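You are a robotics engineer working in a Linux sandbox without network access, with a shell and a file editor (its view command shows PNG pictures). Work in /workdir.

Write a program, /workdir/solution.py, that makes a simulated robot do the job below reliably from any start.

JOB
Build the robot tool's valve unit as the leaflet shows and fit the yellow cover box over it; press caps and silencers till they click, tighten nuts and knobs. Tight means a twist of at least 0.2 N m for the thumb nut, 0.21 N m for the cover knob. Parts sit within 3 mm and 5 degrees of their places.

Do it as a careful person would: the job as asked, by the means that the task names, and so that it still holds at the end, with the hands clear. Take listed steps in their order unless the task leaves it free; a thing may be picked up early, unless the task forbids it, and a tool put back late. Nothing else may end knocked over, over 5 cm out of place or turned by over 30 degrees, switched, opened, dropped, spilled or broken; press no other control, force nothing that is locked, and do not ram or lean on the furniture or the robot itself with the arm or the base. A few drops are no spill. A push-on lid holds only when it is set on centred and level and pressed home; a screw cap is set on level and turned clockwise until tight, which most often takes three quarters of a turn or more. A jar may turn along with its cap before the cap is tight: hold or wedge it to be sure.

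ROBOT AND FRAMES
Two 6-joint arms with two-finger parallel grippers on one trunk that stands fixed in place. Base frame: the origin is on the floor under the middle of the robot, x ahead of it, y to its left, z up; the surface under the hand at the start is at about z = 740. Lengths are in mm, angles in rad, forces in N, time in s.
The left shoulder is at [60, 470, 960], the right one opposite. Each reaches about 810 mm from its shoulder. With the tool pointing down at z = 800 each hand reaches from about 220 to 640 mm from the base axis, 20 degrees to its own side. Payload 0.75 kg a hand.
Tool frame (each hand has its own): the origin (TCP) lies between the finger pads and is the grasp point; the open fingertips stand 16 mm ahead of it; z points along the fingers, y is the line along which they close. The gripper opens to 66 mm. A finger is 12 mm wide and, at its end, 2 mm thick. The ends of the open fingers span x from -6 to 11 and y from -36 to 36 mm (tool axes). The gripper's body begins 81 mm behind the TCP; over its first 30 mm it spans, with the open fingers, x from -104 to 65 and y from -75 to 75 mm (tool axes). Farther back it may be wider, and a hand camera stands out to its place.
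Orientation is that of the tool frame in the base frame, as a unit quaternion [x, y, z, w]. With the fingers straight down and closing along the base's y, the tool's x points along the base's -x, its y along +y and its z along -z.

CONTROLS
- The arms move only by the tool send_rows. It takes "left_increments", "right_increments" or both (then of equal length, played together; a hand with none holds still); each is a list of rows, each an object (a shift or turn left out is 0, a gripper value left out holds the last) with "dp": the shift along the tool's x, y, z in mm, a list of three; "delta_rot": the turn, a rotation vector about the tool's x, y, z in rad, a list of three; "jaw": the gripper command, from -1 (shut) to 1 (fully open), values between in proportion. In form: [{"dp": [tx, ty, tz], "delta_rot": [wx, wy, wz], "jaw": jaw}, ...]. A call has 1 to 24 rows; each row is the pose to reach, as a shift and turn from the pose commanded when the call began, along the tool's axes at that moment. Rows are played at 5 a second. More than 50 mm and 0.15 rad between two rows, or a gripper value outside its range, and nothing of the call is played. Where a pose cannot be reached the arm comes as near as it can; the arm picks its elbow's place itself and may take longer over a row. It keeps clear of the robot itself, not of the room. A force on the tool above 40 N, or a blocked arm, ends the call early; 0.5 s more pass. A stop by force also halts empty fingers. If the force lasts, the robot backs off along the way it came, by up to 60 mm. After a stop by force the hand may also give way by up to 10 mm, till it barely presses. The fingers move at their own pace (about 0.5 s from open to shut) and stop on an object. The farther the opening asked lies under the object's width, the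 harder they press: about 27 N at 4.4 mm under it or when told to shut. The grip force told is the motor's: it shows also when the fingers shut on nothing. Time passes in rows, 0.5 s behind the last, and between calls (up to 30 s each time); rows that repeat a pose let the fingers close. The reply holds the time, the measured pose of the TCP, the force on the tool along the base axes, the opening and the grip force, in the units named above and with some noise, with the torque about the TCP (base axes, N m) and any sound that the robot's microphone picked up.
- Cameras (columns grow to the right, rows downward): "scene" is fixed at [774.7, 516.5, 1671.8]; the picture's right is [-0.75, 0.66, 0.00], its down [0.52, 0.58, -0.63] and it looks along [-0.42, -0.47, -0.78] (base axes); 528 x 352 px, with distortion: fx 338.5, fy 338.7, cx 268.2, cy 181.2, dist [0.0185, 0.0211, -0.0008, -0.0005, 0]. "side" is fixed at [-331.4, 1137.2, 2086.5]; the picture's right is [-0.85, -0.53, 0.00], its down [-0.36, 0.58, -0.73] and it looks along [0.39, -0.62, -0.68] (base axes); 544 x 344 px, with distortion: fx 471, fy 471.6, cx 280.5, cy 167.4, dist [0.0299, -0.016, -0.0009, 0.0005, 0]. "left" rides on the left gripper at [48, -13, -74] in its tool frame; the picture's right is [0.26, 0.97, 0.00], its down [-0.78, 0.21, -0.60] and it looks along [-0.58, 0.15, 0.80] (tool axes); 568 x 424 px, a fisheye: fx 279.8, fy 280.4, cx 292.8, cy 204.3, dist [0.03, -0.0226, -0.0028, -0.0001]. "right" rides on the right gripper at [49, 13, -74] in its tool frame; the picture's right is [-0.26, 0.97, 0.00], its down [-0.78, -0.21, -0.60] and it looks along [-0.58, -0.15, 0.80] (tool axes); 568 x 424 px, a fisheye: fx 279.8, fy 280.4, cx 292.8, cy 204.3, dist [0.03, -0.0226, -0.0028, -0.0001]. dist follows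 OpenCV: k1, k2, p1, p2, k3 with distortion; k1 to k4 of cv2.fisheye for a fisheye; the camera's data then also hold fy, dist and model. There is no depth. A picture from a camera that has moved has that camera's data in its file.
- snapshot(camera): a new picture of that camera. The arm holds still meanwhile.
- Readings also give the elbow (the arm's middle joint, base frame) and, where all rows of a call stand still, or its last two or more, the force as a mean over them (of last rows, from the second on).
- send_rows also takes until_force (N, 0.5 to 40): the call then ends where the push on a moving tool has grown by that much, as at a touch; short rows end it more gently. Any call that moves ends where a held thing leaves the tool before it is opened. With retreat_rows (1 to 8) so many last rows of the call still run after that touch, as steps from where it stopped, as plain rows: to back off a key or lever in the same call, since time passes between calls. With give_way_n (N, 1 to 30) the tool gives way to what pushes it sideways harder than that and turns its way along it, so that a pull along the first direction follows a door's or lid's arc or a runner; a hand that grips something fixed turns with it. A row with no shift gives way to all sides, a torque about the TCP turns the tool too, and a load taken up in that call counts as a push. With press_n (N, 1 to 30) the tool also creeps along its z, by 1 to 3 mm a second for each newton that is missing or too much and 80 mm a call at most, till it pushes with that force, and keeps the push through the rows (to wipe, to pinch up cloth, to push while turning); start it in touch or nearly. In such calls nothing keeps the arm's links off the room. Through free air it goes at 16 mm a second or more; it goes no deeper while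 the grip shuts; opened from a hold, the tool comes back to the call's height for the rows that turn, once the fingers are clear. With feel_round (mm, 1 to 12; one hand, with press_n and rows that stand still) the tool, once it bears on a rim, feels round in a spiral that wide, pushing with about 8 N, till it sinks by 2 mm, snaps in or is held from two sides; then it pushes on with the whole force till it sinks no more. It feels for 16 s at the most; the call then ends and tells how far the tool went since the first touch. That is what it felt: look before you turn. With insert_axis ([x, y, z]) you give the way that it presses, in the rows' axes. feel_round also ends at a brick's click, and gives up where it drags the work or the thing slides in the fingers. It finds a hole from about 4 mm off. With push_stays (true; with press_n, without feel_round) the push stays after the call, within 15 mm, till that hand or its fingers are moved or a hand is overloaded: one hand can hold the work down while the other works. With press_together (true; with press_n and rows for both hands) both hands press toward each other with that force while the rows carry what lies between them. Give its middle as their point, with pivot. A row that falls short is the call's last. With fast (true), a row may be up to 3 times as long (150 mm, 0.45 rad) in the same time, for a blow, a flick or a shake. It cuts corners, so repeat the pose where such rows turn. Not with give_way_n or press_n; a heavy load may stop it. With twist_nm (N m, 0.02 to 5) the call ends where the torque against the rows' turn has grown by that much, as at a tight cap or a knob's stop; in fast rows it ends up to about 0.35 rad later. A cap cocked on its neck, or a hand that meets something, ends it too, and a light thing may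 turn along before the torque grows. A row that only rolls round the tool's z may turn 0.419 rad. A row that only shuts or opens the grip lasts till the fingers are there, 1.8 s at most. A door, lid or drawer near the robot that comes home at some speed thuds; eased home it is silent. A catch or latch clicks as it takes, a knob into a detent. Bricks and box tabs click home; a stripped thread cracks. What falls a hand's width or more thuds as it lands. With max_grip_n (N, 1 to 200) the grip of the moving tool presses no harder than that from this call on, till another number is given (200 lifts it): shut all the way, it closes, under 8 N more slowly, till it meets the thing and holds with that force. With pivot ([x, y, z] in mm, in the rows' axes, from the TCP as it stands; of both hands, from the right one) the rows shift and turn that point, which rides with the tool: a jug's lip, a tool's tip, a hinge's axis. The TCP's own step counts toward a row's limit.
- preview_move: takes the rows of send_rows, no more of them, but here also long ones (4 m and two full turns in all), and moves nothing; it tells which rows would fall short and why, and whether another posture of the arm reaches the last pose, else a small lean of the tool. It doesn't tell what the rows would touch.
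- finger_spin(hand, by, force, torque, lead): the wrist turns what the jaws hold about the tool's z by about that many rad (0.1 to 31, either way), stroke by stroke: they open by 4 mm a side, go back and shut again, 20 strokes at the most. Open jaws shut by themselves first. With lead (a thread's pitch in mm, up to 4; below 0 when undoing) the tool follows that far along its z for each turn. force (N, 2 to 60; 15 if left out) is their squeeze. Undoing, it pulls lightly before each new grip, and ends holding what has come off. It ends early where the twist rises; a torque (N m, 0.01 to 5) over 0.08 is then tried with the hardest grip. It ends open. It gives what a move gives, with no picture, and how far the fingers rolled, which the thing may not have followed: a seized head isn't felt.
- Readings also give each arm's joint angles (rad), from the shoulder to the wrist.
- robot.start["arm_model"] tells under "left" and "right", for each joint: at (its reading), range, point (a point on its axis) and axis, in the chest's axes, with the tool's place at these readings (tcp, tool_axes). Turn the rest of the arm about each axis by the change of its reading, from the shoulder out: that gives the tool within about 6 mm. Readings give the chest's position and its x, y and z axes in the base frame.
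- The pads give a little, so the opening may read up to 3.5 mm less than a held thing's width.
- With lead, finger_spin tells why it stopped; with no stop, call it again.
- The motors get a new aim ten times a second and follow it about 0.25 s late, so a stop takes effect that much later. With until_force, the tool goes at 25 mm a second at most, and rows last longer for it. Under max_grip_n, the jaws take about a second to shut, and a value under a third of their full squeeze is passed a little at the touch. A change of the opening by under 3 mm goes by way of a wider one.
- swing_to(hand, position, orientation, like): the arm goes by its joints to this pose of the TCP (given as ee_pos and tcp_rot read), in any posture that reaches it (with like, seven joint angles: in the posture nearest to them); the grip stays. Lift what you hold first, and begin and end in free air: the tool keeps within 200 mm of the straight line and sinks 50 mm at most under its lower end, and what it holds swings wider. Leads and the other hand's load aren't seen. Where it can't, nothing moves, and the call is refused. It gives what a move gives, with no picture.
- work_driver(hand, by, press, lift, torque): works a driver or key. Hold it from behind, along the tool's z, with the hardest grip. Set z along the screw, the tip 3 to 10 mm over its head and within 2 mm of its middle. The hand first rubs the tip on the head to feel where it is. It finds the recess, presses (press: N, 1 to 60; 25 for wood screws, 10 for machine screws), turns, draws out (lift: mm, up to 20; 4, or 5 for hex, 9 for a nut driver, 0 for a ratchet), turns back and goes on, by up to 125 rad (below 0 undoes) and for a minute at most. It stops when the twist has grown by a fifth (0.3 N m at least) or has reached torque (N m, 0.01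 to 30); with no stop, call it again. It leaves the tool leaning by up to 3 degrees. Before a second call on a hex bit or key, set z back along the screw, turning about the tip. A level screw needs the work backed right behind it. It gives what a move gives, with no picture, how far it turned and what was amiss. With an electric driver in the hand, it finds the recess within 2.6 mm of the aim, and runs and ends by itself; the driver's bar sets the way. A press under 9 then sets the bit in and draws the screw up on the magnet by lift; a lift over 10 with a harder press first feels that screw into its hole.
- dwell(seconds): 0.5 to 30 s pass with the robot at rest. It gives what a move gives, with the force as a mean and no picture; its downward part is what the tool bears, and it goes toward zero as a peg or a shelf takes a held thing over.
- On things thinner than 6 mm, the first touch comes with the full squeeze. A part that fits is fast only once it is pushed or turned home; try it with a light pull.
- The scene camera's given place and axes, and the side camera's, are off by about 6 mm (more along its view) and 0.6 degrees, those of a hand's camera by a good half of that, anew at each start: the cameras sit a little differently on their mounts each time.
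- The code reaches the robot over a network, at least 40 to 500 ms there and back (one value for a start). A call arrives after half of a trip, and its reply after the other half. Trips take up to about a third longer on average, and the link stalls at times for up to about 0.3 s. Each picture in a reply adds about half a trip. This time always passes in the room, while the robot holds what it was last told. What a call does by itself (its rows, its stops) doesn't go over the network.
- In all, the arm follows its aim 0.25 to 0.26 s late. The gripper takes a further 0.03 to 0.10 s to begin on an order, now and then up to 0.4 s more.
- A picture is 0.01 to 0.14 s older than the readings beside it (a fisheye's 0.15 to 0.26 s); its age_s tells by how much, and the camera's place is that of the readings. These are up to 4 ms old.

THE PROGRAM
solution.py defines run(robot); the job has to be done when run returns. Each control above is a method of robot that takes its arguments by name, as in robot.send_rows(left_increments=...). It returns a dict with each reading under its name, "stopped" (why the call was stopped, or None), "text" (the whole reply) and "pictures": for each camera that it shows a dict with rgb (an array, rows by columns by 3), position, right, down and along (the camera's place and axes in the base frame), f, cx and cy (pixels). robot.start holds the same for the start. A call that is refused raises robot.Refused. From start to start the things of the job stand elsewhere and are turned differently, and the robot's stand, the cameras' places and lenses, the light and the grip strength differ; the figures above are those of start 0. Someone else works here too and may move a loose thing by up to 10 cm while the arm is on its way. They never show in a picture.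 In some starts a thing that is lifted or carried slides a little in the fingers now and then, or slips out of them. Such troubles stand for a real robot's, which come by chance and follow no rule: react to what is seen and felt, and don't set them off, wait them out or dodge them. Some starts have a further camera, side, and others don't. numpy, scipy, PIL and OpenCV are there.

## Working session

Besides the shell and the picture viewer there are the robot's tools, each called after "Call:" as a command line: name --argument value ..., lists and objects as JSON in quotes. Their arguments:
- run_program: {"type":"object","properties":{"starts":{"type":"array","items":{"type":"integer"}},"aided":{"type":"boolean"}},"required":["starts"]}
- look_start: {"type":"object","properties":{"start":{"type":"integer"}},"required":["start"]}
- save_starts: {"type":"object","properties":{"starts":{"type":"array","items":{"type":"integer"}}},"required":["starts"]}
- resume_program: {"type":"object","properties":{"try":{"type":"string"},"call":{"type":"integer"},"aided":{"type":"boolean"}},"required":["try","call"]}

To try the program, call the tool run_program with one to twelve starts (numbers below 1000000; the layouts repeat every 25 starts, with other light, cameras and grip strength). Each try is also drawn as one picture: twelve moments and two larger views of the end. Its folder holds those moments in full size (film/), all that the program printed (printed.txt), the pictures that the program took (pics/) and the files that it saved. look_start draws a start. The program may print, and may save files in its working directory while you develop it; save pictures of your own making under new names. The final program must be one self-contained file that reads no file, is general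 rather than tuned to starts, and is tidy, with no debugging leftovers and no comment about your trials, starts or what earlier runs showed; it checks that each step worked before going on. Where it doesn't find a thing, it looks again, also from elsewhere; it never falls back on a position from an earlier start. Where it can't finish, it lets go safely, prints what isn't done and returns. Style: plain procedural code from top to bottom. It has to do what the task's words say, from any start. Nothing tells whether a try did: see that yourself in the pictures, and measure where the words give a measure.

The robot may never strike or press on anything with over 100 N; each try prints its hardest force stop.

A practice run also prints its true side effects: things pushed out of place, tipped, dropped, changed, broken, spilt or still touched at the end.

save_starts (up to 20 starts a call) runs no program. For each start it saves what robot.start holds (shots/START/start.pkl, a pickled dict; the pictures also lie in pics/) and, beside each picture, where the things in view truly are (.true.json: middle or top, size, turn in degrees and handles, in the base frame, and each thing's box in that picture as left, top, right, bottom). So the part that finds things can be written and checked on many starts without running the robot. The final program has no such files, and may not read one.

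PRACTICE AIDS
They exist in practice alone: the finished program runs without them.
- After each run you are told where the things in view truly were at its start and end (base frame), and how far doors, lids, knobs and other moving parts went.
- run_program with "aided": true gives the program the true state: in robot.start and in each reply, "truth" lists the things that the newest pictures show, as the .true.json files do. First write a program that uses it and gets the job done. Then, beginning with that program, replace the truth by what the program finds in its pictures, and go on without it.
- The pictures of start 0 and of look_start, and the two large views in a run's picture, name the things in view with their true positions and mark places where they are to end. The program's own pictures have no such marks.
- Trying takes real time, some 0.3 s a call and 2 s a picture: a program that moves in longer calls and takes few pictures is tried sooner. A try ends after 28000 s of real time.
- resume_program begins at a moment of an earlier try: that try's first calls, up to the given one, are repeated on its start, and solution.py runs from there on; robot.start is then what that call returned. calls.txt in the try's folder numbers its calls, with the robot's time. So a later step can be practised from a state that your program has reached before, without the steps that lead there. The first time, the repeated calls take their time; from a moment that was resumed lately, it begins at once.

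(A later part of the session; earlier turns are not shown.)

```bash
cd /workdir; cat src/h_find.py src/b_solids.py src/c_colours.py
```

```text
# ------------------------------------------------------------------ finding things by their colours

GRAIN, FLOOR_STEP = 3, 4.0


def expect(job, view, scene):
    """Notes in a view, at a coarse grain, the depth and paint of the robot and of the things already known."""
    arm, other = job[view["hand"]], job[other_hand(view["hand"])]
    pixels = np.moveaxis(np.mgrid[0:view["rgb"].shape[1]:GRAIN, 0:view["rgb"].shape[0]:GRAIN], 0, -1)
    view["ways"] = np.float32(rays(view, pixels))
    robot = [own_fingers(job, view)] + whole_arm(arm, view["joints"])[:2] + whole_arm(other, view["other_joints"])
    depth, paint, _ = trace(view, robot, view["ways"].reshape(-1, 3))
    hidden = np.isfinite(depth).reshape(pixels.shape[:2]) | ~in_picture(view, pixels)
    view["depth"] = np.where(cv2.dilate(np.uint8(hidden), np.ones((3, 3), np.uint8)), np.float32(0), np.float32(np.inf))
    view["paint"] = np.uint8(paint).reshape(hidden.shape)
    expect_also(view, scene)


def in_front(view, model, frame):
    """The coarse pixels in which a thing would hide what is expected, with its depth and paint there."""
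    corners = unit(carry(frame, np.concatenate([piece["corners"] for piece in model])) - view["pose"][:3, 3])
    middle = unit(corners.mean(0))
    near = np.nonzero(view["ways"] @ np.float32(middle) > (corners @ middle).min() - 0.001)
    depth, paint, _ = trace(view, [(model, frame)], view["ways"][near])
    nearer = depth < view["depth"][near]
    return (near[0][nearer], near[1][nearer]), depth[nearer], paint[nearer]


def expect_also(view, scene):
    for model, frame in scene:
        pixels, depth, paint = in_front(view, model, frame)
        view["depth"][pixels], view["paint"][pixels] = depth, OTHER if model is LEAFLET else paint


def support(views, model, frame):
    """How much the pictures speak for a thing at a pose, and how many pixels of it they show."""
    total = area = 0.0
    for view in views:
        pixels, _, paint = in_front(view, model, frame)
        cells = view["cell"][GRAIN * pixels[1], GRAIN * pixels[0]]
        total += GRAIN ** 2 * (ODDS[cells, paint] - ODDS[cells, view["paint"][pixels]]).sum()
        area += GRAIN ** 2 * len(paint)
    return dict(total=total, area=area)


def sample(view, points):
    """For points in the room: their colour cells, the odds of what was expected there, and how many pixels a square mm takes."""
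    pixels, out = project(view, points), points - view["pose"][:3, 3]
    coarse = tuple(np.clip(pixels[..., k] / GRAIN + 0.5, 0, view["depth"].shape[k] - 1).astype(int) for k in (0, 1))
    square, cells = np.einsum("...i,...i", out, out), cells_at(view, pixels)
    return cells, ODDS[cells, view["paint"][coarse]], (square < (view["depth"][coarse] + 3) ** 2) * view["focal"][0] ** 2 / square


def evidence(views, surface, frames):
    """A quick estimate of the support for each of several poses that lie close together."""
    normals = surface["normals"] @ frames[0, :3, :3].T
    paints = np.where((surface["paints"] == METAL) & (normals[:, 2] < 0.6), MIRROR, surface["paints"])
    total = np.zeros(len(frames))
    for view in views:
        facing = (normals * unit(view["pose"][:3, 3] - carry(frames[0], surface["points"]))).sum(1)
        front = facing > 0.05
        cells, expected, scale = sample(view, surface["points"][front] @ frames[:, :3, :3].transpose(0, 2, 1) + frames[:, None, :3, 3])
        total += (scale * (ODDS[cells, paints[front]] - expected)) @ (surface["areas"] * facing)[front]
    return total


def climb(views, surface, frame, steps, turning=True):
    """Shifts and turns a pose on the table, by ever finer steps, to where the evidence is best."""
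    reach = np.linalg.norm(surface["points"] - surface["points"].mean(0), axis=1).max()
    moves = np.array([move for move in itertools.product((0, -1, 1), (0, -1, 1), (0, -1, 1)[:3 if turning else 1])
                      if not move[2] or not any(move[:2])])
    for step in steps:
        for _ in range(16):
            middle = carry(frame, surface["points"].mean(0))
            frames = np.array([shifted(turned(frame, Z * turn / reach, middle), (x, y, 0)) for x, y, turn in moves * step])
            best = np.argmax(evidence(views, surface, frames))
            frame = frames[best]
            if best == 0:
                break
    return frame


def likely_poses(views, kind, rest, count):
    """The poses on the table at which all pictures show a kind's paints instead of what was expected."""
    low, high = views[0]["span"]
    grid = np.moveaxis(np.mgrid[low[0]:high[0]:FLOOR_STEP, low[1]:high[1]:FLOOR_STEP], 0, -1)
    shown = kind["skin"]["areas"] * np.maximum(kind["skin"]["normals"] @ rest[2, :3] + 0.15, 0)
    middle = np.average(carry(rest, kind["skin"]["points"]), 0, shown)
    points = np.concatenate([grid, np.full(grid.shape[:2] + (1,), TABLE_Z + middle[2])], -1)
    odds = ODDS[:, np.bincount(kind["skin"]["paints"], shown, OTHER + 1) > 0.25 * shown.sum()].max(1)
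    total, area = np.zeros((2,) + grid.shape[:2], np.float32)
    for view in views:
        near = np.linalg.norm(grid - view["pose"][:2, 3], axis=-1) < 420
        cells, expected, scale = sample(view, points[near])
        total[near] += scale * (odds[cells] - expected)
        area[near] += scale
    half = np.sqrt(3 * np.average((carry(rest, kind["skin"]["points"]) - middle) ** 2, 0, shown))[:2]
    steps = 1 if kind["round"] and rest[2, 2] > 0.9 else int(max(12, 2.5 * half.max() / half.min()))
    reach = int(length(half) / FLOOR_STEP) + 1
    around = np.moveaxis(np.mgrid[-reach:reach + 1, -reach:reach + 1], 0, -1) * FLOOR_STEP
    prints = [np.clip((half - abs(around @ turn[:2, :2])) / FLOOR_STEP + 0.5, 0, 1).prod(-1)
              for turn in about(2, np.arange(steps) * np.pi / steps)]
    merits = np.array([cv2.filter2D(total / (area + 0.3), -1, each / each.sum(), borderType=cv2.BORDER_CONSTANT) for each in prints])
    merit, frames = merits.max(0), []
    while len(frames) < count and merit.max() > 0.25:
        cell = np.unravel_index(np.argmax(merit), merit.shape)
        yaw = np.argmax(merits[:, cell[0], cell[1]]) * np.pi / steps
        frames.append(pose(points[cell], Z * yaw) @ pose(-middle) @ rest)
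        merit[(abs((grid - grid[cell]) @ about(2, yaw)[:2, :2]) < half + 10).all(-1)] = 0
    return frames


def showing(views, kind, frame):
    """The few views that show most of a part."""
    areas = np.array([sample(view, carry(frame, kind["skin"]["points"][::5]))[2].mean() for view in views])
    return [views[k] for k in np.argsort(-areas)[:6] if areas[k] > 0.15 * areas.max()]


def upward(surface, frame):
    return {key: values[surface["normals"] @ frame[2, :3] > 0.4] for key, values in surface.items()}


def settled(views, kind, frame):
    """The best pose near a likely one, tried at all turns and both ways round."""
    views, turning = showing(views, kind, frame), len(kind["turns"]) < 24 or frame[2, 2] < 0.9
    if frame[2, 2] < 0.9:
        top = upward(kind["skin"], frame)
        middle = carry(frame, top["points"].mean(0))
        frames = np.array([shifted(turned(frame, Z * yaw * DEG, middle), (x, y, 0))
                           for yaw in range(0, 360, 15) for x in (0, -6, 6) for y in (0, -6, 6)])
        frame = frames[np.argmax(evidence(views, top, frames))]
    tries = [climb(views, kind["skin"], frame, (3, 1.5, 0.7), turning)]
    if len(kind["turns"]) == 1 and frame[2, 2] > 0.9:
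        flipped = turned(tries[0], Z * np.pi, carry(tries[0], kind["middle"]))
        tries += [flipped, climb(views, kind["skin"], flipped, (3, 1.5, 0.7))]
        tries.append(turned(tries[2], Z * np.pi, carry(tries[2], kind["middle"])))
    tries = [dict(support(views, kind["model"], frame), pose=frame) for frame in tries]
    return dict(max(tries, key=lambda each: each["total"]), kind=kind, views=views,
                tries=tries,  # DEV
                )


def standing_leeway(kind, frame, shift, rise, turn):
    return leeway(pose(carry(frame, kind["middle"])), (shift, shift, rise), (0.4 * DEG, 0.4 * DEG, turn))


def polished(job, views, kind, frame):
    """A pose made finer by the edges that several views show."""
    prior = standing_leeway(kind, frame, 5, 0.1, 8 * DEG if len(kind["turns"]) < 24 or frame[2, 2] < 0.9 else 0.001)
    weights, pull = np.diag(prior["spread"] ** -2.0), np.zeros(6)
    for view in views:
        found = fit(view, kind["model"], frame, [own_fingers(job, view)] + scene_of(job), prior, (5, 3, 2))
        if found["share"] > 0.55:
            weight = np.linalg.inv(found["doubt"] + np.diag([0.7] * 3 + [0.3 * DEG] * 3) ** 2)
            weights, pull = weights + weight, pull + weight @ gaps(inverse(prior["frame"]) @ found["pose"] @ inverse(frame) @ prior["frame"])
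    change = np.linalg.solve(weights, pull)
    return shifted(turned(frame, Z * change[5], prior["frame"][:3, 3]), change[:3] * (1, 1, 0))


def find_parts(job, views, kinds):
    """Adds the missing parts of these kinds to the job, the best seen first; each explains away its own pixels."""
    def missing(kind):
        return len(kind["seats"]) - sum(part["kind"] is kind for part in job["parts"])

    finds = [settled(views, kind, frame) for kind in kinds if missing(kind) for rest in kind["rests"]
             for frame in likely_poses(views, kind, rest, sum(map(missing, kinds)) + 2)]
    while True:
        finds = [find for find in finds if missing(find["kind"]) and find["total"] > 0.5 * find["area"] + 30]
        if not finds:
            break
        best = max(finds, key=lambda each: each["total"])
        job["parts"].append(dict(kind=best["kind"], pose=polished(job, best["views"][:4], best["kind"], best["pose"]), placed=False))
        job["parts"][-1].update(total=best["total"], area=best["area"], tries=best["tries"], rivals=[(f["kind"]["name"], round(f["total"])) for f in finds if f is not best and length(f["pose"][:3, 3] - best["pose"][:3, 3]) < 20])  # DEV
        found = [(best["kind"]["model"], job["parts"][-1]["pose"])]
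        if best["kind"] is BAR and not any(model is BAR_REST for model, _ in job["others"]):
            job["others"].append((BAR_REST, found[0][1]))
            found.append(job["others"][-1])
        for view in views:
            expect_also(view, found)
        finds = [find for find in finds if length(carry(find["pose"], find["kind"]["middle"])
                                                  - carry(best["pose"], best["kind"]["middle"])) > 16]
        for find in finds:
            if length(find["pose"][:3, 3] - best["pose"][:3, 3]) < 250:
                find.update(support(find["views"], find["kind"]["model"], find["pose"]))


def find_fittings(job, views):
    """Finds the edge of the robot's own base, the white rack beside the fixture and the leaflet behind it."""
    fits = [fit(view, ROBOT_BASE[:1], np.eye(4), [own_fingers(job, view)], leeway(np.eye(4), (8, 0.01, 0.01), 1e-4), (14, 7, 3, 2))
            for view in views if view["pose"][0, 3] < 290]
    job["others"] = [(ROBOT_BASE, pose(X * np.median([each["pose"][0, 3] for each in fits if each["share"] > 0.6 and each["count"] > 30] or [0])))]
    say("base", job["others"][0][1][0, 3])  # DEV
    for view in views:
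        expect(job, view, scene_of(job))
    for model, offset, spacing in ((RACK, (93.5, 300, 0), 7), (LEAFLET, (265, -20, 0), 16)):
        found = climb(views, upward(skin(model, spacing), np.eye(4)), job["fixture"] @ pose(offset), (24, 12, 6, 3, 1.5))
        say("fitting", gaps(inverse(job["fixture"]) @ found)[[0, 1, 5]] / [1, 1, DEG])  # DEV
        job["others"].append((model, found))
        for view in views:
            expect_also(view, job["others"][-1:])


FAMILIES = ((COVER,), (BAR,), (BLOCK, VALVE), (NUT, SILENCER, CAP), (COIL, KNOB))

# ------------------------------------------------------------------ models of the things

TABLE, BLACK, METAL, MIRROR, WHITE, RED, ORANGE, BRASS, GREEN, YELLOW, NAVY, BLUE, HOLE, OTHER = range(14)


def solid(corners, paint, edged=True, creased=True, mark=False):
    """A convex solid with points along its edges. A mark is only painted on, as a hole is."""
    corners = np.asarray(corners, float)
    hull = ConvexHull(corners)
    _, first, face = np.unique(np.round(hull.equations, 3) + 0.0, axis=0, return_index=True, return_inverse=True)
    planes, face = hull.equations[first], face.ravel()
    samples = []
    for one, others in enumerate(hull.neighbors):
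        for opposite, other in enumerate(others):
            if face[one] < face[other]:
                a, b = np.delete(hull.simplices[one], opposite)
                count = max(1, round(length(corners[a] - corners[b]) / 2.5))
                samples += [(a, b, face[one], face[other], (k + 0.5) / count) for k in range(count)]
    samples = np.array(samples)
    ends, faces, share = samples[:, :2].astype(int), samples[:, 2:4].astype(int), samples[:, 4:]
    way = corners[ends[:, 1]] - corners[ends[:, 0]]
    middle = (corners.min(0) + corners.max(0)) / 2
    return dict(corners=corners, planes=planes, paint=paint, edged=edged, mark=mark, middle=middle,
                radius=np.linalg.norm(corners - middle, axis=1).max(), faces=faces,
                ends=ends, share=share,  # DEV
                points=corners[ends[:, 0]] + share * way, ways=unit(way),
                sharp=creased & ((planes[faces[:, 0], :3] * planes[faces[:, 1], :3]).sum(1) < 0.55))


def box(xs, ys, zs, paint, **more):
    return solid(list(itertools.product(xs, ys, zs)), paint, **more)


def rounded(xs, ys, zs, radius, paint):
    """A box with rounded upright and upper edges."""
    ways = unit(np.array([way for way in itertools.product((0, 1), repeat=3) if any(way)]))
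    corners = [np.array([x, y, zs[1]]) + np.sign([x, y, 1]) * radius * (ways - 1) for x in xs for y in ys]
    corners = np.concatenate(corners)
    return solid(np.concatenate([corners, corners * (1, 1, 0) + (0, 0, zs[0])]), paint)


def lathe(profile, paint, at=(0, 0, 0), turn=(0, 0, 0), sides=20, **more):
    """A round solid from (radius, height) pairs."""
    angles = np.arange(sides) * 2 * np.pi / sides
    grow = 2 / (1 + np.cos(np.pi / sides))
    rings = [(grow * r * np.cos(a), grow * r * np.sin(a), z) for r, z in profile for a in angles]
    return solid(carry(pose(at, turn), rings), paint, **more)


def hole(radius, at, paint=HOLE, turn=(0, 0, 0)):
    return lathe([(radius, -0.02), (radius, 0.02)], paint, at, turn, sides=12, mark=True)


def skin(model, spacing):
    """Points spread over the faces of a model, with their normals, paints and areas."""
    rows = []
    for piece in model:
        hull = ConvexHull(piece["corners"])
        a, b, c = np.moveaxis(piece["corners"][hull.simplices], 1, 0)
        areas = np.cumsum(np.linalg.norm(np.cross(b - a, c - a), axis=1) / 2)
        count = max(6, int(areas[-1] / spacing ** 2))
        steps = (np.arange(count) + 0.5) / count * areas[-1]
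        face = np.searchsorted(areas, steps)
        out = np.sqrt((areas[face] - steps) / np.diff(areas, prepend=0)[face])[:, None]
        across = (np.arange(count) * 0.618034 % 1)[:, None]
        points = a[face] + out * ((1 - across) * b[face] + across * c[face] - a[face])
        normals = hull.equations[face, :3]
        probes = points + 0.05 * normals
        bare = np.ones(count, bool)
        for other in model:
            bare &= (probes @ other["planes"][:, :3].T + other["planes"][:, 3]).max(1) > 0.4 * (other["mark"] and not piece["mark"])
        rows.append(np.c_[points, normals, np.full((count, 2), (piece["paint"], areas[-1] / count))][bare])
    rows = np.concatenate(rows)
    return dict(points=rows[:, :3], normals=rows[:, 3:6], paints=rows[:, 6].astype(int), areas=rows[:, 7])

# The paints' colours relative to the table's: paint, weight, middle and spread of (brightness, redness, blueness).
COLOURS = [
    (TABLE, 0.85, (0.06, 0.02, 0.03), (0.14, 0.14, 0.17)),
    (TABLE, 0.15, (-0.35, 0.10, 0.10), (0.25, 0.20, 0.25)),
    (BLACK, 0.40, (-1.29, 0.42, 0.33), (0.32, 0.38, 0.52)),
    (BLACK, 0.28, (-0.62, 1.03, 0.63), (0.21, 0.17, 0.27)),
    (BLACK, 0.27, (-0.85, 0.65, 1.01), (0.23, 0.19, 0.26)),
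    (BLACK, 0.05, (-0.80, 1.50, -2.0), (0.35, 0.30, 0.70)),
    (METAL, 1.00, (0.31, 1.10, 0.69), (0.26, 0.24, 0.30)),
    (MIRROR, 0.26, (-0.40, -0.38, 2.28), (0.22, 0.65, 0.38)),
    (MIRROR, 0.37, (-0.17, 0.06, 0.11), (0.16, 0.30, 0.27)),
    (MIRROR, 0.37, (-0.14, 0.75, 0.81), (0.28, 0.28, 0.68)),
    (WHITE, 1.00, (0.52, 1.00, 0.60), (0.18, 0.38, 0.38)),
    (RED, 0.43, (-0.12, 3.59, -2.06), (0.22, 0.18, 0.32)),
    (RED, 0.57, (-0.19, 3.54, -0.31), (0.36, 0.26, 0.42)),
    (ORANGE, 1.00, (-0.38, 2.73, -2.37), (0.33, 0.16, 0.19)),
    (BRASS, 0.74, (-0.22, 2.40, -2.87), (0.38, 0.22, 0.15)),
    (BRASS, 0.26, (-0.14, 1.45, -2.40), (0.71, 0.59, 0.36)),
    (GREEN, 1.00, (-0.41, -2.86, -2.51), (0.36, 0.20, 0.20)),
    (YELLOW, 1.00, (0.08, 2.04, -3.38), (0.24, 0.18, 0.15)),
    (NAVY, 1.00, (-0.33, -1.36, 3.46), (0.24, 0.62, 0.22)),
    (BLUE, 1.00, (-0.14, -2.49, 3.07), (0.30, 0.18, 0.16)),
    (HOLE, 0.50, (-2.00, 0.27, 0.19), (0.80, 0.40, 0.50)),
    (HOLE, 0.50, (-1.41, -2.03, 3.17), (0.28, 0.30, 0.20)),
]
COLOUR_LOW, COLOUR_STEP, COLOUR_CELLS = np.float32([-2.4, -3.4, -3.8]), np.float32([0.14, 0.15, 0.15]), (24, 51, 52)
```

```bash
cd /workdir; cat src/d_vision.py; ls dev; cat dev/tr.sh dev/vis_head.py dev/sheet.py
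```

```text
# ------------------------------------------------------------------ pictures

def project(view, points):
    """Pixels of points in the base frame."""
    local = (points - view["pose"][:3, 3]) @ view["pose"][:3, :3]
    k = view["dist"]
    off = np.hypot(local[..., 0], local[..., 1]) + 1e-9
    angle = np.arctan2(off, local[..., 2])
    if view["model"] == "fisheye":
        square = np.minimum(angle, 1.3) ** 2
        bent = angle * (1 + square * (k[0] + square * (k[1] + square * (k[2] + square * k[3]))))
    else:
        flat = np.tan(np.minimum(angle, 1.2))
        bent = flat * (1 + flat ** 2 * (k[0] + flat ** 2 * k[1]))
    return local[..., :2] * (bent / off)[..., None] * view["focal"] + view["centre"]


def rays(view, pixels):
    """Unit directions in the base frame through pixels of a hand camera."""
    flat = (pixels - view["centre"]) / view["focal"]
    k = view["dist"]
    bent = np.hypot(flat[..., 0], flat[..., 1]) + 1e-9
    angle = bent
    for _ in range(4):
        square = np.minimum(angle, 1.3) ** 2
        angle = bent / (1 + square * (k[0] + square * (k[1] + square * (k[2] + square * k[3]))))
    local = np.concatenate([flat * (np.sin(angle) / bent)[..., None], np.cos(angle)[..., None]], -1)
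    return local @ view["pose"][:3, :3].T


def on_table(view, ways):
    """Whether rays from the camera end on the table."""
    eye = view["pose"][:3, 3]
    ends = eye + ways * ((TABLE_Z - eye[2]) / np.minimum(ways[..., 2], -1e-3))[..., None]
    return ((ends[..., :2] > view["span"][0]) & (ends[..., :2] < view["span"][1])).all(-1)


def in_picture(view, pixels, margin=3):
    rows, columns = view["rgb"].shape[:2]
    return ((pixels > margin).all(-1) & (pixels < (columns - 1 - margin, rows - 1 - margin)).all(-1)
            & (np.linalg.norm(pixels - view["centre"], axis=-1) < 1.03 * view["focal"][0] - margin))


def colour_table():
    """The chance of each paint in every cell of a grid over brightness, redness and blueness."""
    grid = COLOUR_LOW + COLOUR_STEP * np.indices(COLOUR_CELLS).reshape(3, -1).T
    density = np.full((len(grid), OTHER + 1), 1e-5, np.float32)
    density[:, OTHER] = 0.004
    for paint, weight, middle, spread in COLOURS:
        density[:, paint] += weight / np.prod(spread) * (1 + (((grid - middle) / spread) ** 2).sum(1) / 5) ** -4 / 14
    return density / density.sum(1, keepdims=True)


CHANCE = colour_table()
LIKENESS = np.sqrt(CHANCE / CHANCE.max(1, keepdims=True))
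LIKENESS[:, OTHER] = 0.7
PASSES_FOR = np.eye(OTHER + 1, dtype=np.float32)
PASSES_FOR[[WHITE, METAL, TABLE, METAL, WHITE, BLACK], [METAL, WHITE, MIRROR, MIRROR, MIRROR, MIRROR]] = 1, 1, 0.6, 0.6, 0.4, 0.1
ODDS = np.log(CHANCE @ PASSES_FOR + 0.04)
ODDS[:, OTHER] = -0.5


def colour_features(rgb, table_colour):
    """Brightness, redness and blueness, all relative to the table's colour."""
    red, green, blue = np.moveaxis(rgb / np.float32(table_colour), -1, 0)
    mean = (red + green + blue) / 3
    return np.stack([np.log(mean + 0.05)] + [np.arcsinh(20 * (tint - green) / (mean + 0.3)) for tint in (red, blue)], -1)


def make_view(picture, camera_pose, span, former_table):
    """A picture with its lens, its pose, and the colour cell of every pixel."""
    smooth = cv2.GaussianBlur(picture["rgb"].astype(np.float32), (0, 0), 0.6)
    view = dict(rgb=np.uint8(smooth + 0.5), pose=camera_pose, span=span, model=picture["model"], dist=picture["dist"],
                focal=np.array([picture["f"], picture["fy"]]), centre=np.array([picture["cx"], picture["cy"]]))
    pixels = np.mgrid[0:smooth.shape[1]:5, 0:smooth.shape[0]:5].reshape(2, -1).T
    colours = smooth[pixels[:, 1], pixels[:, 0]] + 1
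    tint = colours[:, [0, 2]] / colours[:, 1:2]
    usable = on_table(view, rays(view, pixels)) & (colours[:, 1] > 62) & (colours[:, 1] < 245)
    if former_table is None:
        usable &= (abs(tint - (0.95, 0.92)) < 0.25).all(1)
        former_table = np.median(colours[usable], 0)
    usable &= (abs(tint - former_table[[0, 2]] / former_table[1]) < 0.035).all(1)
    view["table"] = np.median(colours[usable], 0) if usable.sum() > 200 else former_table
    cell = np.round((colour_features(smooth, view["table"]) - COLOUR_LOW) / COLOUR_STEP).astype(int)
    view["cell"] = np.ravel_multi_index(np.moveaxis(cell, -1, 0), COLOUR_CELLS, mode="clip").astype(np.uint16)
    return view


def cells_at(view, pixels):
    return view["cell"][tuple(np.clip(pixels[..., 1 - k] + 0.5, 0, view["cell"].shape[k] - 1).astype(int) for k in (0, 1))]


def trace(view, scene, way):
    """What rays from the camera meet of a scene, a list of (model, pose): depth, paint and index in the scene."""
    eye = view["pose"][:3, 3]
    depth = np.full(len(way), np.inf)
    paint = np.where(on_table(view, way), TABLE, OTHER)
    owner = np.full(len(way), -1)
    for index, (model, frame) in enumerate(scene):
        own_way, own_eye = way @ frame[:3, :3], (eye - frame[:3, 3]) @ frame[:3, :3]
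        for piece in model:
            to_middle = piece["middle"] - own_eye
            clear = to_middle @ to_middle - piece["radius"] ** 2
            near = np.nonzero(own_way @ to_middle > (np.sqrt(clear) if clear > 0 else -np.inf))[0]
            if len(near):
                slope = own_way[near] @ piece["planes"][:, :3].T + 1e-12
                reach = -(piece["planes"][:, :3] @ own_eye + piece["planes"][:, 3]) / slope
                entries = np.where(slope < 0, reach, -np.inf)
                enter = entries.max(1)
                hit = (enter < np.where(slope > 0, reach, np.inf).min(1)) & (enter > 0) & (enter < depth[near])
                depth[near[hit]], paint[near[hit]], owner[near[hit]] = enter[hit], piece["paint"], index
                if piece["paint"] == METAL:
                    upright = piece["planes"][entries[hit].argmax(1), :3] @ frame[2, :3] < 0.6
                    paint[near[hit][upright]] = MIRROR
    return depth, paint, owner


def outline(view, model, frame, around, spacing=3.0):
    """The model's edges that the picture should show, with the paints on their two sides."""
    eye = view["pose"][:3, 3]
    own_eye = (eye - frame[:3, 3]) @ frame[:3, :3]
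    points, ways = [np.zeros((0, 3))], [np.zeros((0, 3))]
    tags = [np.zeros((0, 2), int)]  # DEV
    for piece in model:
        if piece["edged"]:
            front = (piece["planes"][:, :3] @ own_eye + piece["planes"][:, 3] > 0)[piece["faces"]]
            shown = (front[:, 0] != front[:, 1]) | (front.all(1) & piece["sharp"])
            points.append(piece["points"][shown])
            ways.append(piece["ways"][shown])
            tags.append(np.c_[np.full(shown.sum(), [id(p) for p in model].index(id(piece))), np.nonzero(shown)[0]])  # DEV
    points, ways = np.concatenate(points), np.concatenate(ways)
    pixels = project(view, carry(frame, points))
    along = project(view, carry(frame, points + 0.2 * ways)) - pixels
    normals = unit(along)[:, ::-1] * (1, -1)
    steep = np.linalg.norm(along, axis=1) * np.linalg.norm(points - own_eye, axis=1) < 0.04 * view["focal"][0]
    keep = np.nonzero(in_picture(view, pixels) & ~steep)[0]
    keep = keep[np.unique(np.floor(pixels[keep] / spacing) @ (1, 1000), return_index=True)[1]]
    points, pixels, normals = points[keep], pixels[keep], normals[keep]
    sides = np.concatenate([pixels - 1.3 * normals, pixels + 1.3 * normals])
    depth, paint, owner = (each.reshape(2, -1) for each in trace(view, [(model, frame)] + around, rays(view, sides)))
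    distance = np.linalg.norm(points - own_eye, axis=1)
    seen = (depth.min(0) > 0.975 * distance - 1) & ((owner == 0) & (depth < 1.025 * distance + 1)).any(0)
    crease = (paint[0] == paint[1]) & (abs(np.minimum(depth[0], 1e4) - np.minimum(depth[1], 1e4)) < 0.05 * distance)
    seen &= ~crease | (paint[0] != BLACK)
    return dict(points=points[seen], normals=normals[seen], paints=paint.T[seen], crease=crease[seen],
                tags=np.concatenate(tags)[keep][seen],  # DEV
                )


def match_edges(view, edges, frame, reach):
    """For each edge point the likeliest step in the picture along its normal, and how clear that is."""
    pixels = project(view, carry(frame, edges["points"]))
    offsets = np.arange(-reach - 2.5, reach + 2.6, 0.5)
    line = pixels[:, None] + offsets[:, None] * edges["normals"][:, None]
    beside = edges["normals"][:, None, ::-1] * (1, -1)
    rgb = view["rgb"].astype(np.float32)
    profile = sum(cv2.remap(rgb, (line + k * beside).astype(np.float32), None, cv2.INTER_LINEAR) for k in (-1, 0, 1)) / 3
    step = np.linalg.norm(profile[:, 2:] - profile[:, :-2], axis=2)[:, 3:-3]
    cells = cells_at(view, line)
    before = LIKENESS[cells[:, :-8], edges["paints"][:, :1]]
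    after = LIKENESS[cells[:, 8:], edges["paints"][:, 1:]]
    contrast = step / (profile[:, 4:-4].mean(2) + 40)
    merit = (contrast / (contrast + 0.08) * (0.15 + before) * (0.15 + after))[:, 1:-1]
    peak = (step[:, 1:-1] >= step[:, :-2]) & (step[:, 1:-1] > step[:, 2:]) & (contrast[:, 1:-1] > 0.02)
    best = np.argmax(merit * peak * np.exp(-0.7 * (offsets[5:-5] / reach) ** 2), 1)
    each = np.arange(len(best))
    low, top, high = (step[each, best + k] for k in range(3))
    offset = offsets[5:-5][best] + 0.25 * np.clip((high - low) / np.maximum(2 * top - low - high, 1e-6), -1, 1)
    return pixels + offset[:, None] * edges["normals"], np.minimum((merit * peak)[each, best] / 0.5, 1)


def leeway(frame, shift, turn):
    """How far a fit may stray: along and about the axes of a frame."""
    return dict(frame=frame, spread=np.concatenate([np.broadcast_to(shift, 3), np.broadcast_to(turn, 3)]))


def fit(view, model, frame, around, prior, reaches=(7, 3.5, 2), expected=None):
    """Moves a model's pose till its edges lie on those of the picture.

    Returns the pose, the share of the edges that were found, their number, and the pose's uncertainty.
    """
    axes, spread = prior["frame"], prior["spread"]
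    base = inverse(axes) @ (frame if expected is None else expected)
    start = inverse(axes) @ frame @ inverse(base)
    state = np.concatenate([start[:3, 3], turn_of(start)])
    nudges = np.diag([0.05] * 3 + [5e-4] * 3)
    result = dict(pose=frame, share=0.0, count=0, doubt=np.diag(spread ** 2))
    for reach in reaches:
        edges = outline(view, model, frame, around)
        if len(edges["points"]) < 6:
            return dict(result, share=0.0, count=0)
        target, clear = match_edges(view, edges, frame, reach)
        trust = clear * np.where(edges["crease"], 0.4, 1.0)
        for scale in np.geomspace(reach / 2, max(reach / 6, 0.5), 4):
            frames = np.array([axes @ pose(s[:3], s[3:]) @ base for s in np.vstack([state, state + nudges])])
            points = edges["points"] @ frames[:, :3, :3].transpose(0, 2, 1) + frames[:, None, :3, 3]
            miss = ((project(view, points) - target) * edges["normals"]).sum(-1)
            slope = (miss[1:] - miss[0]) / np.diag(nudges)[:, None]
            weight = trust / (1 + (miss[0] / scale) ** 2) ** 2 / (2.5 * scale) ** 2
            normal = (slope * weight) @ slope.T + np.diag(spread ** -2.0)
            state = state - np.linalg.solve(normal, slope @ (weight * miss[0]) + state / spread ** 2)
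        frame = axes @ pose(state[:3], state[3:]) @ base
        found = np.minimum(2 * clear, 1) * (abs(miss[0]) < 1.2)
        worth = np.where(edges["crease"], 0.3, 1.0)
        result = dict(pose=frame, share=float(found @ worth / worth.sum()), count=int(found.sum()),
                      doubt=np.linalg.inv(normal), strayed=length(state / spread))
        result.update(edges=edges, target=target, weight=weight, miss=miss[0], clear=clear)  # DEV
    return result


def best_shift(view, model, frame, around, reach):
    """The shift in the picture, up to reach pixels, at which the model's edges meet the right paints."""
    edges = outline(view, model, frame, around, spacing=4.0)
    use = np.nonzero(edges["paints"][:, 0] != edges["paints"][:, 1])[0]
    use = use[::1 + len(use) // 300]
    if len(use) < 6:
        return np.zeros(2), 0.0
    pixels, normals = project(view, carry(frame, edges["points"][use])), edges["normals"][use]
    best, score = np.zeros(2), 0.0
    for step, span in ((3, reach), (1, 3)):
        shifts = best + np.mgrid[-span:span + 1:step, -span:span + 1:step].reshape(2, -1).T
        gap = normals * (1 + 0.6 * step)
        scores = (LIKENESS[cells_at(view, pixels - gap + shifts[:, None]), edges["paints"][use, 0]]
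                  * LIKENESS[cells_at(view, pixels + gap + shifts[:, None]), edges["paints"][use, 1]]).mean(1)
        scores *= 1 - 0.1 * (shifts ** 2).sum(1) / reach ** 2
        best, score = shifts[np.argmax(scores)], float(scores.max())
    return best, score

__pycache__
cam.py
cmp.py
data.py
fake.py
jl.py
lib.py
plot.py
sheet.py
sol_exp1.py
t1.py
t10.py
t11.py
t12.py
t13.py
t14.py
t15.py
t16.py
t17.py
t18.py
t19.py
t2.py
t20.py
t21.py
t22.py
t23.py
t24.py
t25.py
t26.py
t27.py
t28.py
t29.py
t3.py
t30.py
t31.py
t32.py
t33.py
t34.py
t35.py
t36.py
t37.py
t38.py
t39.py
t4.py
t40.py
t41.py
t42.py
t43.py
t44.py
t45.py
t46.py
t47.py
t48.py
t49.py
t5.py
t50.py
t51.py
t52.py
t53.py
t54.py
t55.py
t56.py
t57.py
t58.py
t59.py
t6.py
t60.py
t7.py
t8.py
t9.py
tr.sh
vis.py
vis_head.py
#!/bin/bash
# usage: tr.sh RUN from_call to_call
awk -v a=$2 -v b=$3 '/^  #/{n=substr($1,2)+0} n>=a&&n<=b' /workdir/runs/$1/trace.txt | sed "s/the commanded pose.*//; s/  */ /g; s/\[ /[/g; s/ \]/]/g; s/{'twist_nm': [0-9.]*}//" | cut -c1-${W:-170}
import sys,glob; sys.path.insert(0,'/workdir/dev')
for f in sorted(glob.glob('/workdir/src/[a-z]_*.py')): exec(compile(open(f).read(),f,'exec'))
import sys,cv2,pickle,os,numpy as np
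sys.path.insert(0,'/workdir/dev'); from cam import tile
run=sys.argv[1]; ims=[]; crop=os.environ.get('CROP')
for a in sys.argv[2:]:
    r=run
    if ':' in a: r,a=a.split(':')
    for n in (range(int(a.split('-')[0]),int(a.split('-')[1])+1) if '-' in a else [int(a)]):
        f=f'/workdir/runs/{r}/v/{n:03d}'
        if not os.path.exists(f+'.pkl'): continue
        im=cv2.imread(f+'.png')[:,:,::-1] if os.path.exists(f+'.png') and not os.environ.get('RAW') else pickle.load(open(f+'.pkl','rb'))['picture']['rgb']
        im=(255*(im/255.)**.75).astype(np.uint8)
        if crop: x0,y0,x1,y1=map(int,crop.split(',')); im=im[y0:y1,x0:x1]
        im=np.ascontiguousarray(im); cv2.putText(im,str(n),(4,16),0,.55,(255,255,0),2); ims.append(im)
n=int(os.environ.get('N',3)); tile(ims,n,'/workdir/tmp/a.png',float(os.environ.get('K',1)))
```

```bash
cd /workdir; ls . runs; grep -ln feel_round src*/*.py dev/*.py runs/*/solution.py 2>/dev/null | head; grep -l "feel" runs/*/calls.txt | head; grep -n "== plan\|CHECKPOINT" runs/016_start107/trace.txt | cut -c1-150
```

```text
.:
dev
pics
runs
shots
solution.py
src
src_v1
src_v2
start0
tmp

runs:
003_start4
004_start0
005_start0
006_start13
006_start17
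006_start3
006_start7
007_start1
007_start2
007_start5
007_start6
008_start0
008_start10
008_start12
008_start15
008_start18
008_start23
008_start4
008_start9
009_start0
009_start20
009_start5
010_start26
010_start27
010_start28
010_start29
011_start1
011_start11
011_start13
011_start14
011_start2
011_start3
011_start6
011_start7
011_start8
012_start0
013_start0
014_start0
015_start0
016_start100
016_start101
016_start102
016_start103
016_start106
016_start107
017_start102
017_start107
src_v1/h_handle.py
src_v1/h_handle_old.py
src_v2/i_handle.py
92:CHECKPOINT 46 cpu 33 real 171
93:== plan silencer right cost 0.5 final w 15 tilt 0>0 [ 508. -362.  740.] [ 432. -120.  778.] 31.0 25.0 stroke 0
119:CHECKPOINT 66 cpu 35 real 215
120:== plan silencer right cost 1.9 final w 15 tilt 24>24 [528. -16. 740.] [ 432. -184.  778.] 31.0 25.0 stroke 0
146:CHECKPOINT 86 cpu 36 real 245
147:== plan valve right cost 1.0 final w 54 tilt 8>8 [ 531. -112.  740.] [ 381. -104.  780.] 66.0 64.0 stroke 0
179:CHECKPOINT 110 cpu 39 real 283
180:== plan valve left cost 6.4 REGRIP w 22 tilt 0>0 [350. 230. 740.] [370.  50. 740.] 38.0 38.0 stroke 0
199:== plan valve right cost 1.3 final w 54 tilt 8>8 [370.  50. 740.] [ 381. -136.  780.] 66.0 64.0 stroke 0
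213:== plan valve left cost 6.4 REGRIP w 22 tilt 0>0 [407. 347. 740.] [240.  30. 740.] 38.0 38.0 stroke 0
232:== plan valve right cost 1.3 final w 54 tilt 8>8 [240.  30. 740.] [ 381. -136.  780.] 66.0 64.0 stroke 0
276:CHECKPOINT 183 cpu 60 real 495
277:== plan valve left cost 15.1 REGRIP w 54 tilt 25>65 [373.  40. 751.] [240.  30. 740.] 66.0 66.0 stroke 0
304:== plan valve right cost 1.4 final w 54 tilt 8>8 [240.  30. 740.] [ 381. -200.  780.] 66.0 64.0 stroke 0
387:CHECKPOINT 263 cpu 70 real 701
388:== plan blanking block right cost 1.0 final w 54 tilt 8>8 [ 526. -231.  740.] [ 381. -168.  780.] 66.0 64.0 stroke 0
425:CHECKPOINT 289 cpu 72 real 761
426:== plan clamp bar right cost 3.9 final w 18 tilt 24>24 [252. 135. 752.] [ 365. -152.  816.] 34.0 28.0 stroke 0
494:== plan clamp bar left cost inf final w 18 tilt 21>45 [ 367. -149.  843.] [ 364. -157.  819.] 27.0 0.0 stroke 0
507:== plan clamp bar right cost 3.9 final w 18 tilt 24>24 [252. 135. 752.] [ 365. -152.  816.] 34.0 28.0 stroke 0
537:CHECKPOINT 368 cpu 78 real 935
538:== plan thumb nut right cost 1.8 final w 26 tilt 0>0 [ 366. -384.  740.] [365. -76. 824.] 42.0 36.0 stroke 285
654:CHECKPOINT 465 cpu 83 real 1202
655:== plan thumb nut right cost 1.8 final w 26 tilt 0>0 [ 428. -344.  740.] [ 365. -228.  824.] 42.0 36.0 stroke 315
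667:== plan thumb nut right cost 1.7 final w 26 tilt 0>0 [ 371. -389.  740.] [ 365. -228.  824.] 42.0 36.0 stroke 315
776:CHECKPOINT 561 cpu 89 real 1419
777:== plan coil left cost 3.4 final w 26 tilt 24>24 [617. 195. 740.] [ 394. -104.  816.] 42.0 36.0 stroke 0
812:CHECKPOINT 587 cpu 93 real 1470
813:== plan coil left cost 4.7 final w 26 tilt 35>35 [581. 139. 740.] [ 394. -136.  816.] 42.0 36.0 stroke 0
844:CHECKPOINT 609 cpu 95 real 1508
845:== plan coil left cost 7.3 REGRIP w 26 tilt 30>30 [582.  68. 740.] [240.  30. 740.] 42.0 42.0 stroke 0
866:== plan coil left cost 12.0 REGRIP w 26 tilt 15>0 [414.  52. 753.] [370. 100. 753.] 42.0 42.0 stroke 0
885:== plan coil right cost 5.4 final w 26 tilt 50>40 [370. 100. 753.] [ 394. -200.  816.] 42.0 36.0 stroke 0
```

```bash
cd /workdir; cat solution.py; cat dev/t60.py | head -60; cat dev/t53.py
```

```text
exec(open('/workdir/dev/vis_head.py').read())
def run(robot):
    rng=np.random.default_rng(1); log=[]
    C={h:read_pose(robot.start,h) for h in HANDS}
    def go(h,q,extra=0):
        q0=joints_at(h,C[h]); n=int(np.abs(q-q0).max()/0.06)+1
        qs=list(np.linspace(q0,q,n+1)[1:])+[q]*extra
        for i in range(0,len(qs),24):
            T=tool_at(h,np.array(qs[i:i+24])); st=inverse(C[h])@T
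            r=robot.send_rows(**{h+'_increments':[dict(dp=s[:3,3].tolist(),delta_rot=turn_of(s).tolist(),jaw=1) for s in st]})
            C[h]=T[-1]
            if r['stopped']: C[h]=read_pose(r,h); break
        log.append((h,q,joints_at(h,read_pose(r,h)),r[h+'_joint angles'],r[h+'_contact_force'],bool(r['stopped'])))
    go('right',joints_at('right',PARKED['right']))
    h='left'; k=0
    while k<26:
        p=np.array([rng.uniform(260,520),rng.uniform(-120,500),rng.uniform(930,980)])
        out=p-SHOULDER[h]; T=tool_pose(p,np.arctan2(out[1],out[0])+rng.uniform(-1.5,1.5),rng.uniform(-.3,.6))
        q=joints_at(h,T)
        if (q-JOINT_LOW).min()<.08 or (JOINT_HIGH-q).min()<.08: continue
        k+=1
        go(h,q); go(h,q,4); go(h,q+.03,1); go(h,q-.03,1)
    pickle.dump(log,open('log.pkl','wb'))
exec(open('/workdir/dev/vis_head.py').read())
from scipy.optimize import least_squares
F=lambda v:' '.join('%4.0f'%x for x in v)
def loads(Q):
    s1=np.sin(Q[:,1]+.2); s2=np.sin(Q[:,1]+Q[:,2]); T=tool_at('left',Q); out=np.c_[np.cos(Q[:,0]),np.sin(Q[:,0])]; s3=(T[:,:2,2]*out).sum(1)
    return s1,s2,s3
for run in sys.argv[1:]:
    log=pickle.load(open(f'runs/{run}/log.pkl','rb'))[1:]
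    Qc=np.array([l[1] for l in log]); C=tool_at('left',Qc); Q=np.array([l[2] for l in log])
    prev=np.vstack([Q[:1],Q[:-1]]); side=np.sign(Q-prev); side[1::4]=side[0::4]
    s1,s2,s3=loads(Q); P=np.array([joint_play(q) for q in Q])
    def res(e,cart=True):
        S=np.zeros_like(Q); S[:,1]=e[6]*s1+e[7]*s2+e[8]*s3; S[:,2]=e[9]*s2+e[10]*s3; S[:,4]=e[11]*s3
        A=Q+side*P*e[12:18]+S/1000; T=pose(e[:3],e[3:6])@C
        if not cart: return (joints_at('left',T)-A)*1000
        A=tool_at('left',A)
        return np.c_[(A-T)[:,:3,3],np.array([turn_of(a@inverse(t)) for a,t in zip(A,T)])*600]
    use=np.arange(len(Q))>=4
    e=least_squares(lambda e:res(e)[use].ravel(),np.r_[np.zeros(12),np.ones(6)],x_scale=[1,1,1,.003,.003,.003]+[5]*6+[.3]*6).x
    r=res(e); print(run,'sag',e[6:12].round(1),'play',e[12:].round(2),'std',r[use].std(0).round(2),[r[4+k::4,:3].std().round(2) for k in range(4)])
    j=res(e,False)
    for i in range(4,44,4): print('%3d'%i,'|arrive',r[i].round(1),F(j[i]),'|+',r[i+2][:3].round(1),'|-',r[i+3][:3].round(1))
exec(open('/workdir/dev/vis_head.py').read())
ONLY=os.environ.get('ONLY')
for s in map(int,sys.argv[1:]):
    job=unstrip(pickle.load(open(f'tmp/found_{s}.pkl','rb')))
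    [job[h].setdefault('parked',False) for h in HANDS]; print('layout',s,job['fixture'][:2,3].round()); out=[]; t0=time.time()
    for k in STEPS:
        if k is COVER and (not ONLY or 'knob' in ONLY):
            for m,_ in knob_moves(job): out.append('ASIDE %s>%s(%.1f)'%(m['part']['pose'][:2,3].round(),m['seat'][:2,3].round(),m['cost'])); m['part']['pose']=m['seat']
        for seat in k['seats']:
            c=[p for p in job['parts'] if p['kind'] is k and not p['placed']]
            if not c: out.append('MISSING'); continue
            txt=''; p=c[0]
            for n in range(4):
                if ONLY and not any(o in k['name'] for o in ONLY.split(',')): break
                m=best_move(job,k,seat)
                if m is None:
                    m=plan_move(job,p,seat,False); txt+=' NONE %s %s %s take %s give %s'%(k['name'],carry(p['pose'],k['middle']).round(),p['pose'][:3,2].round(1),m['least'][0].round(1),m['least'][1].round(1)); break
                p=m['part']; g=m['grip']
                if not txt: txt=k['name'][-4:]+('L' if p['pose'][2,2]<.9 else '')+':'
                txt+=' %s%.0f>%.0f%s(%.1f)'%(m['arm']['hand'][0],angle_between((p['pose']@g)[:3,2],-Z)/DEG,angle_between((m['seat']@g)[:3,2],-Z)/DEG,('s%.0f'%(m['stroke']/DEG) if m['stroke'] else '') if m['final'] else '@%d,%d'%tuple(m['seat'][:2,3]),m['cost'])
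                p['pose']=m['seat']
                if m['final']: break
            p.update(pose=job['fixture']@seat,placed=True)
            if txt and (m['cost']>4.5 or n or k['fixing']=='screw' or k is COVER): out.append(txt)
    print('  ',' | '.join(out),'%.0fs'%(time.time()-t0),flush=True)
```

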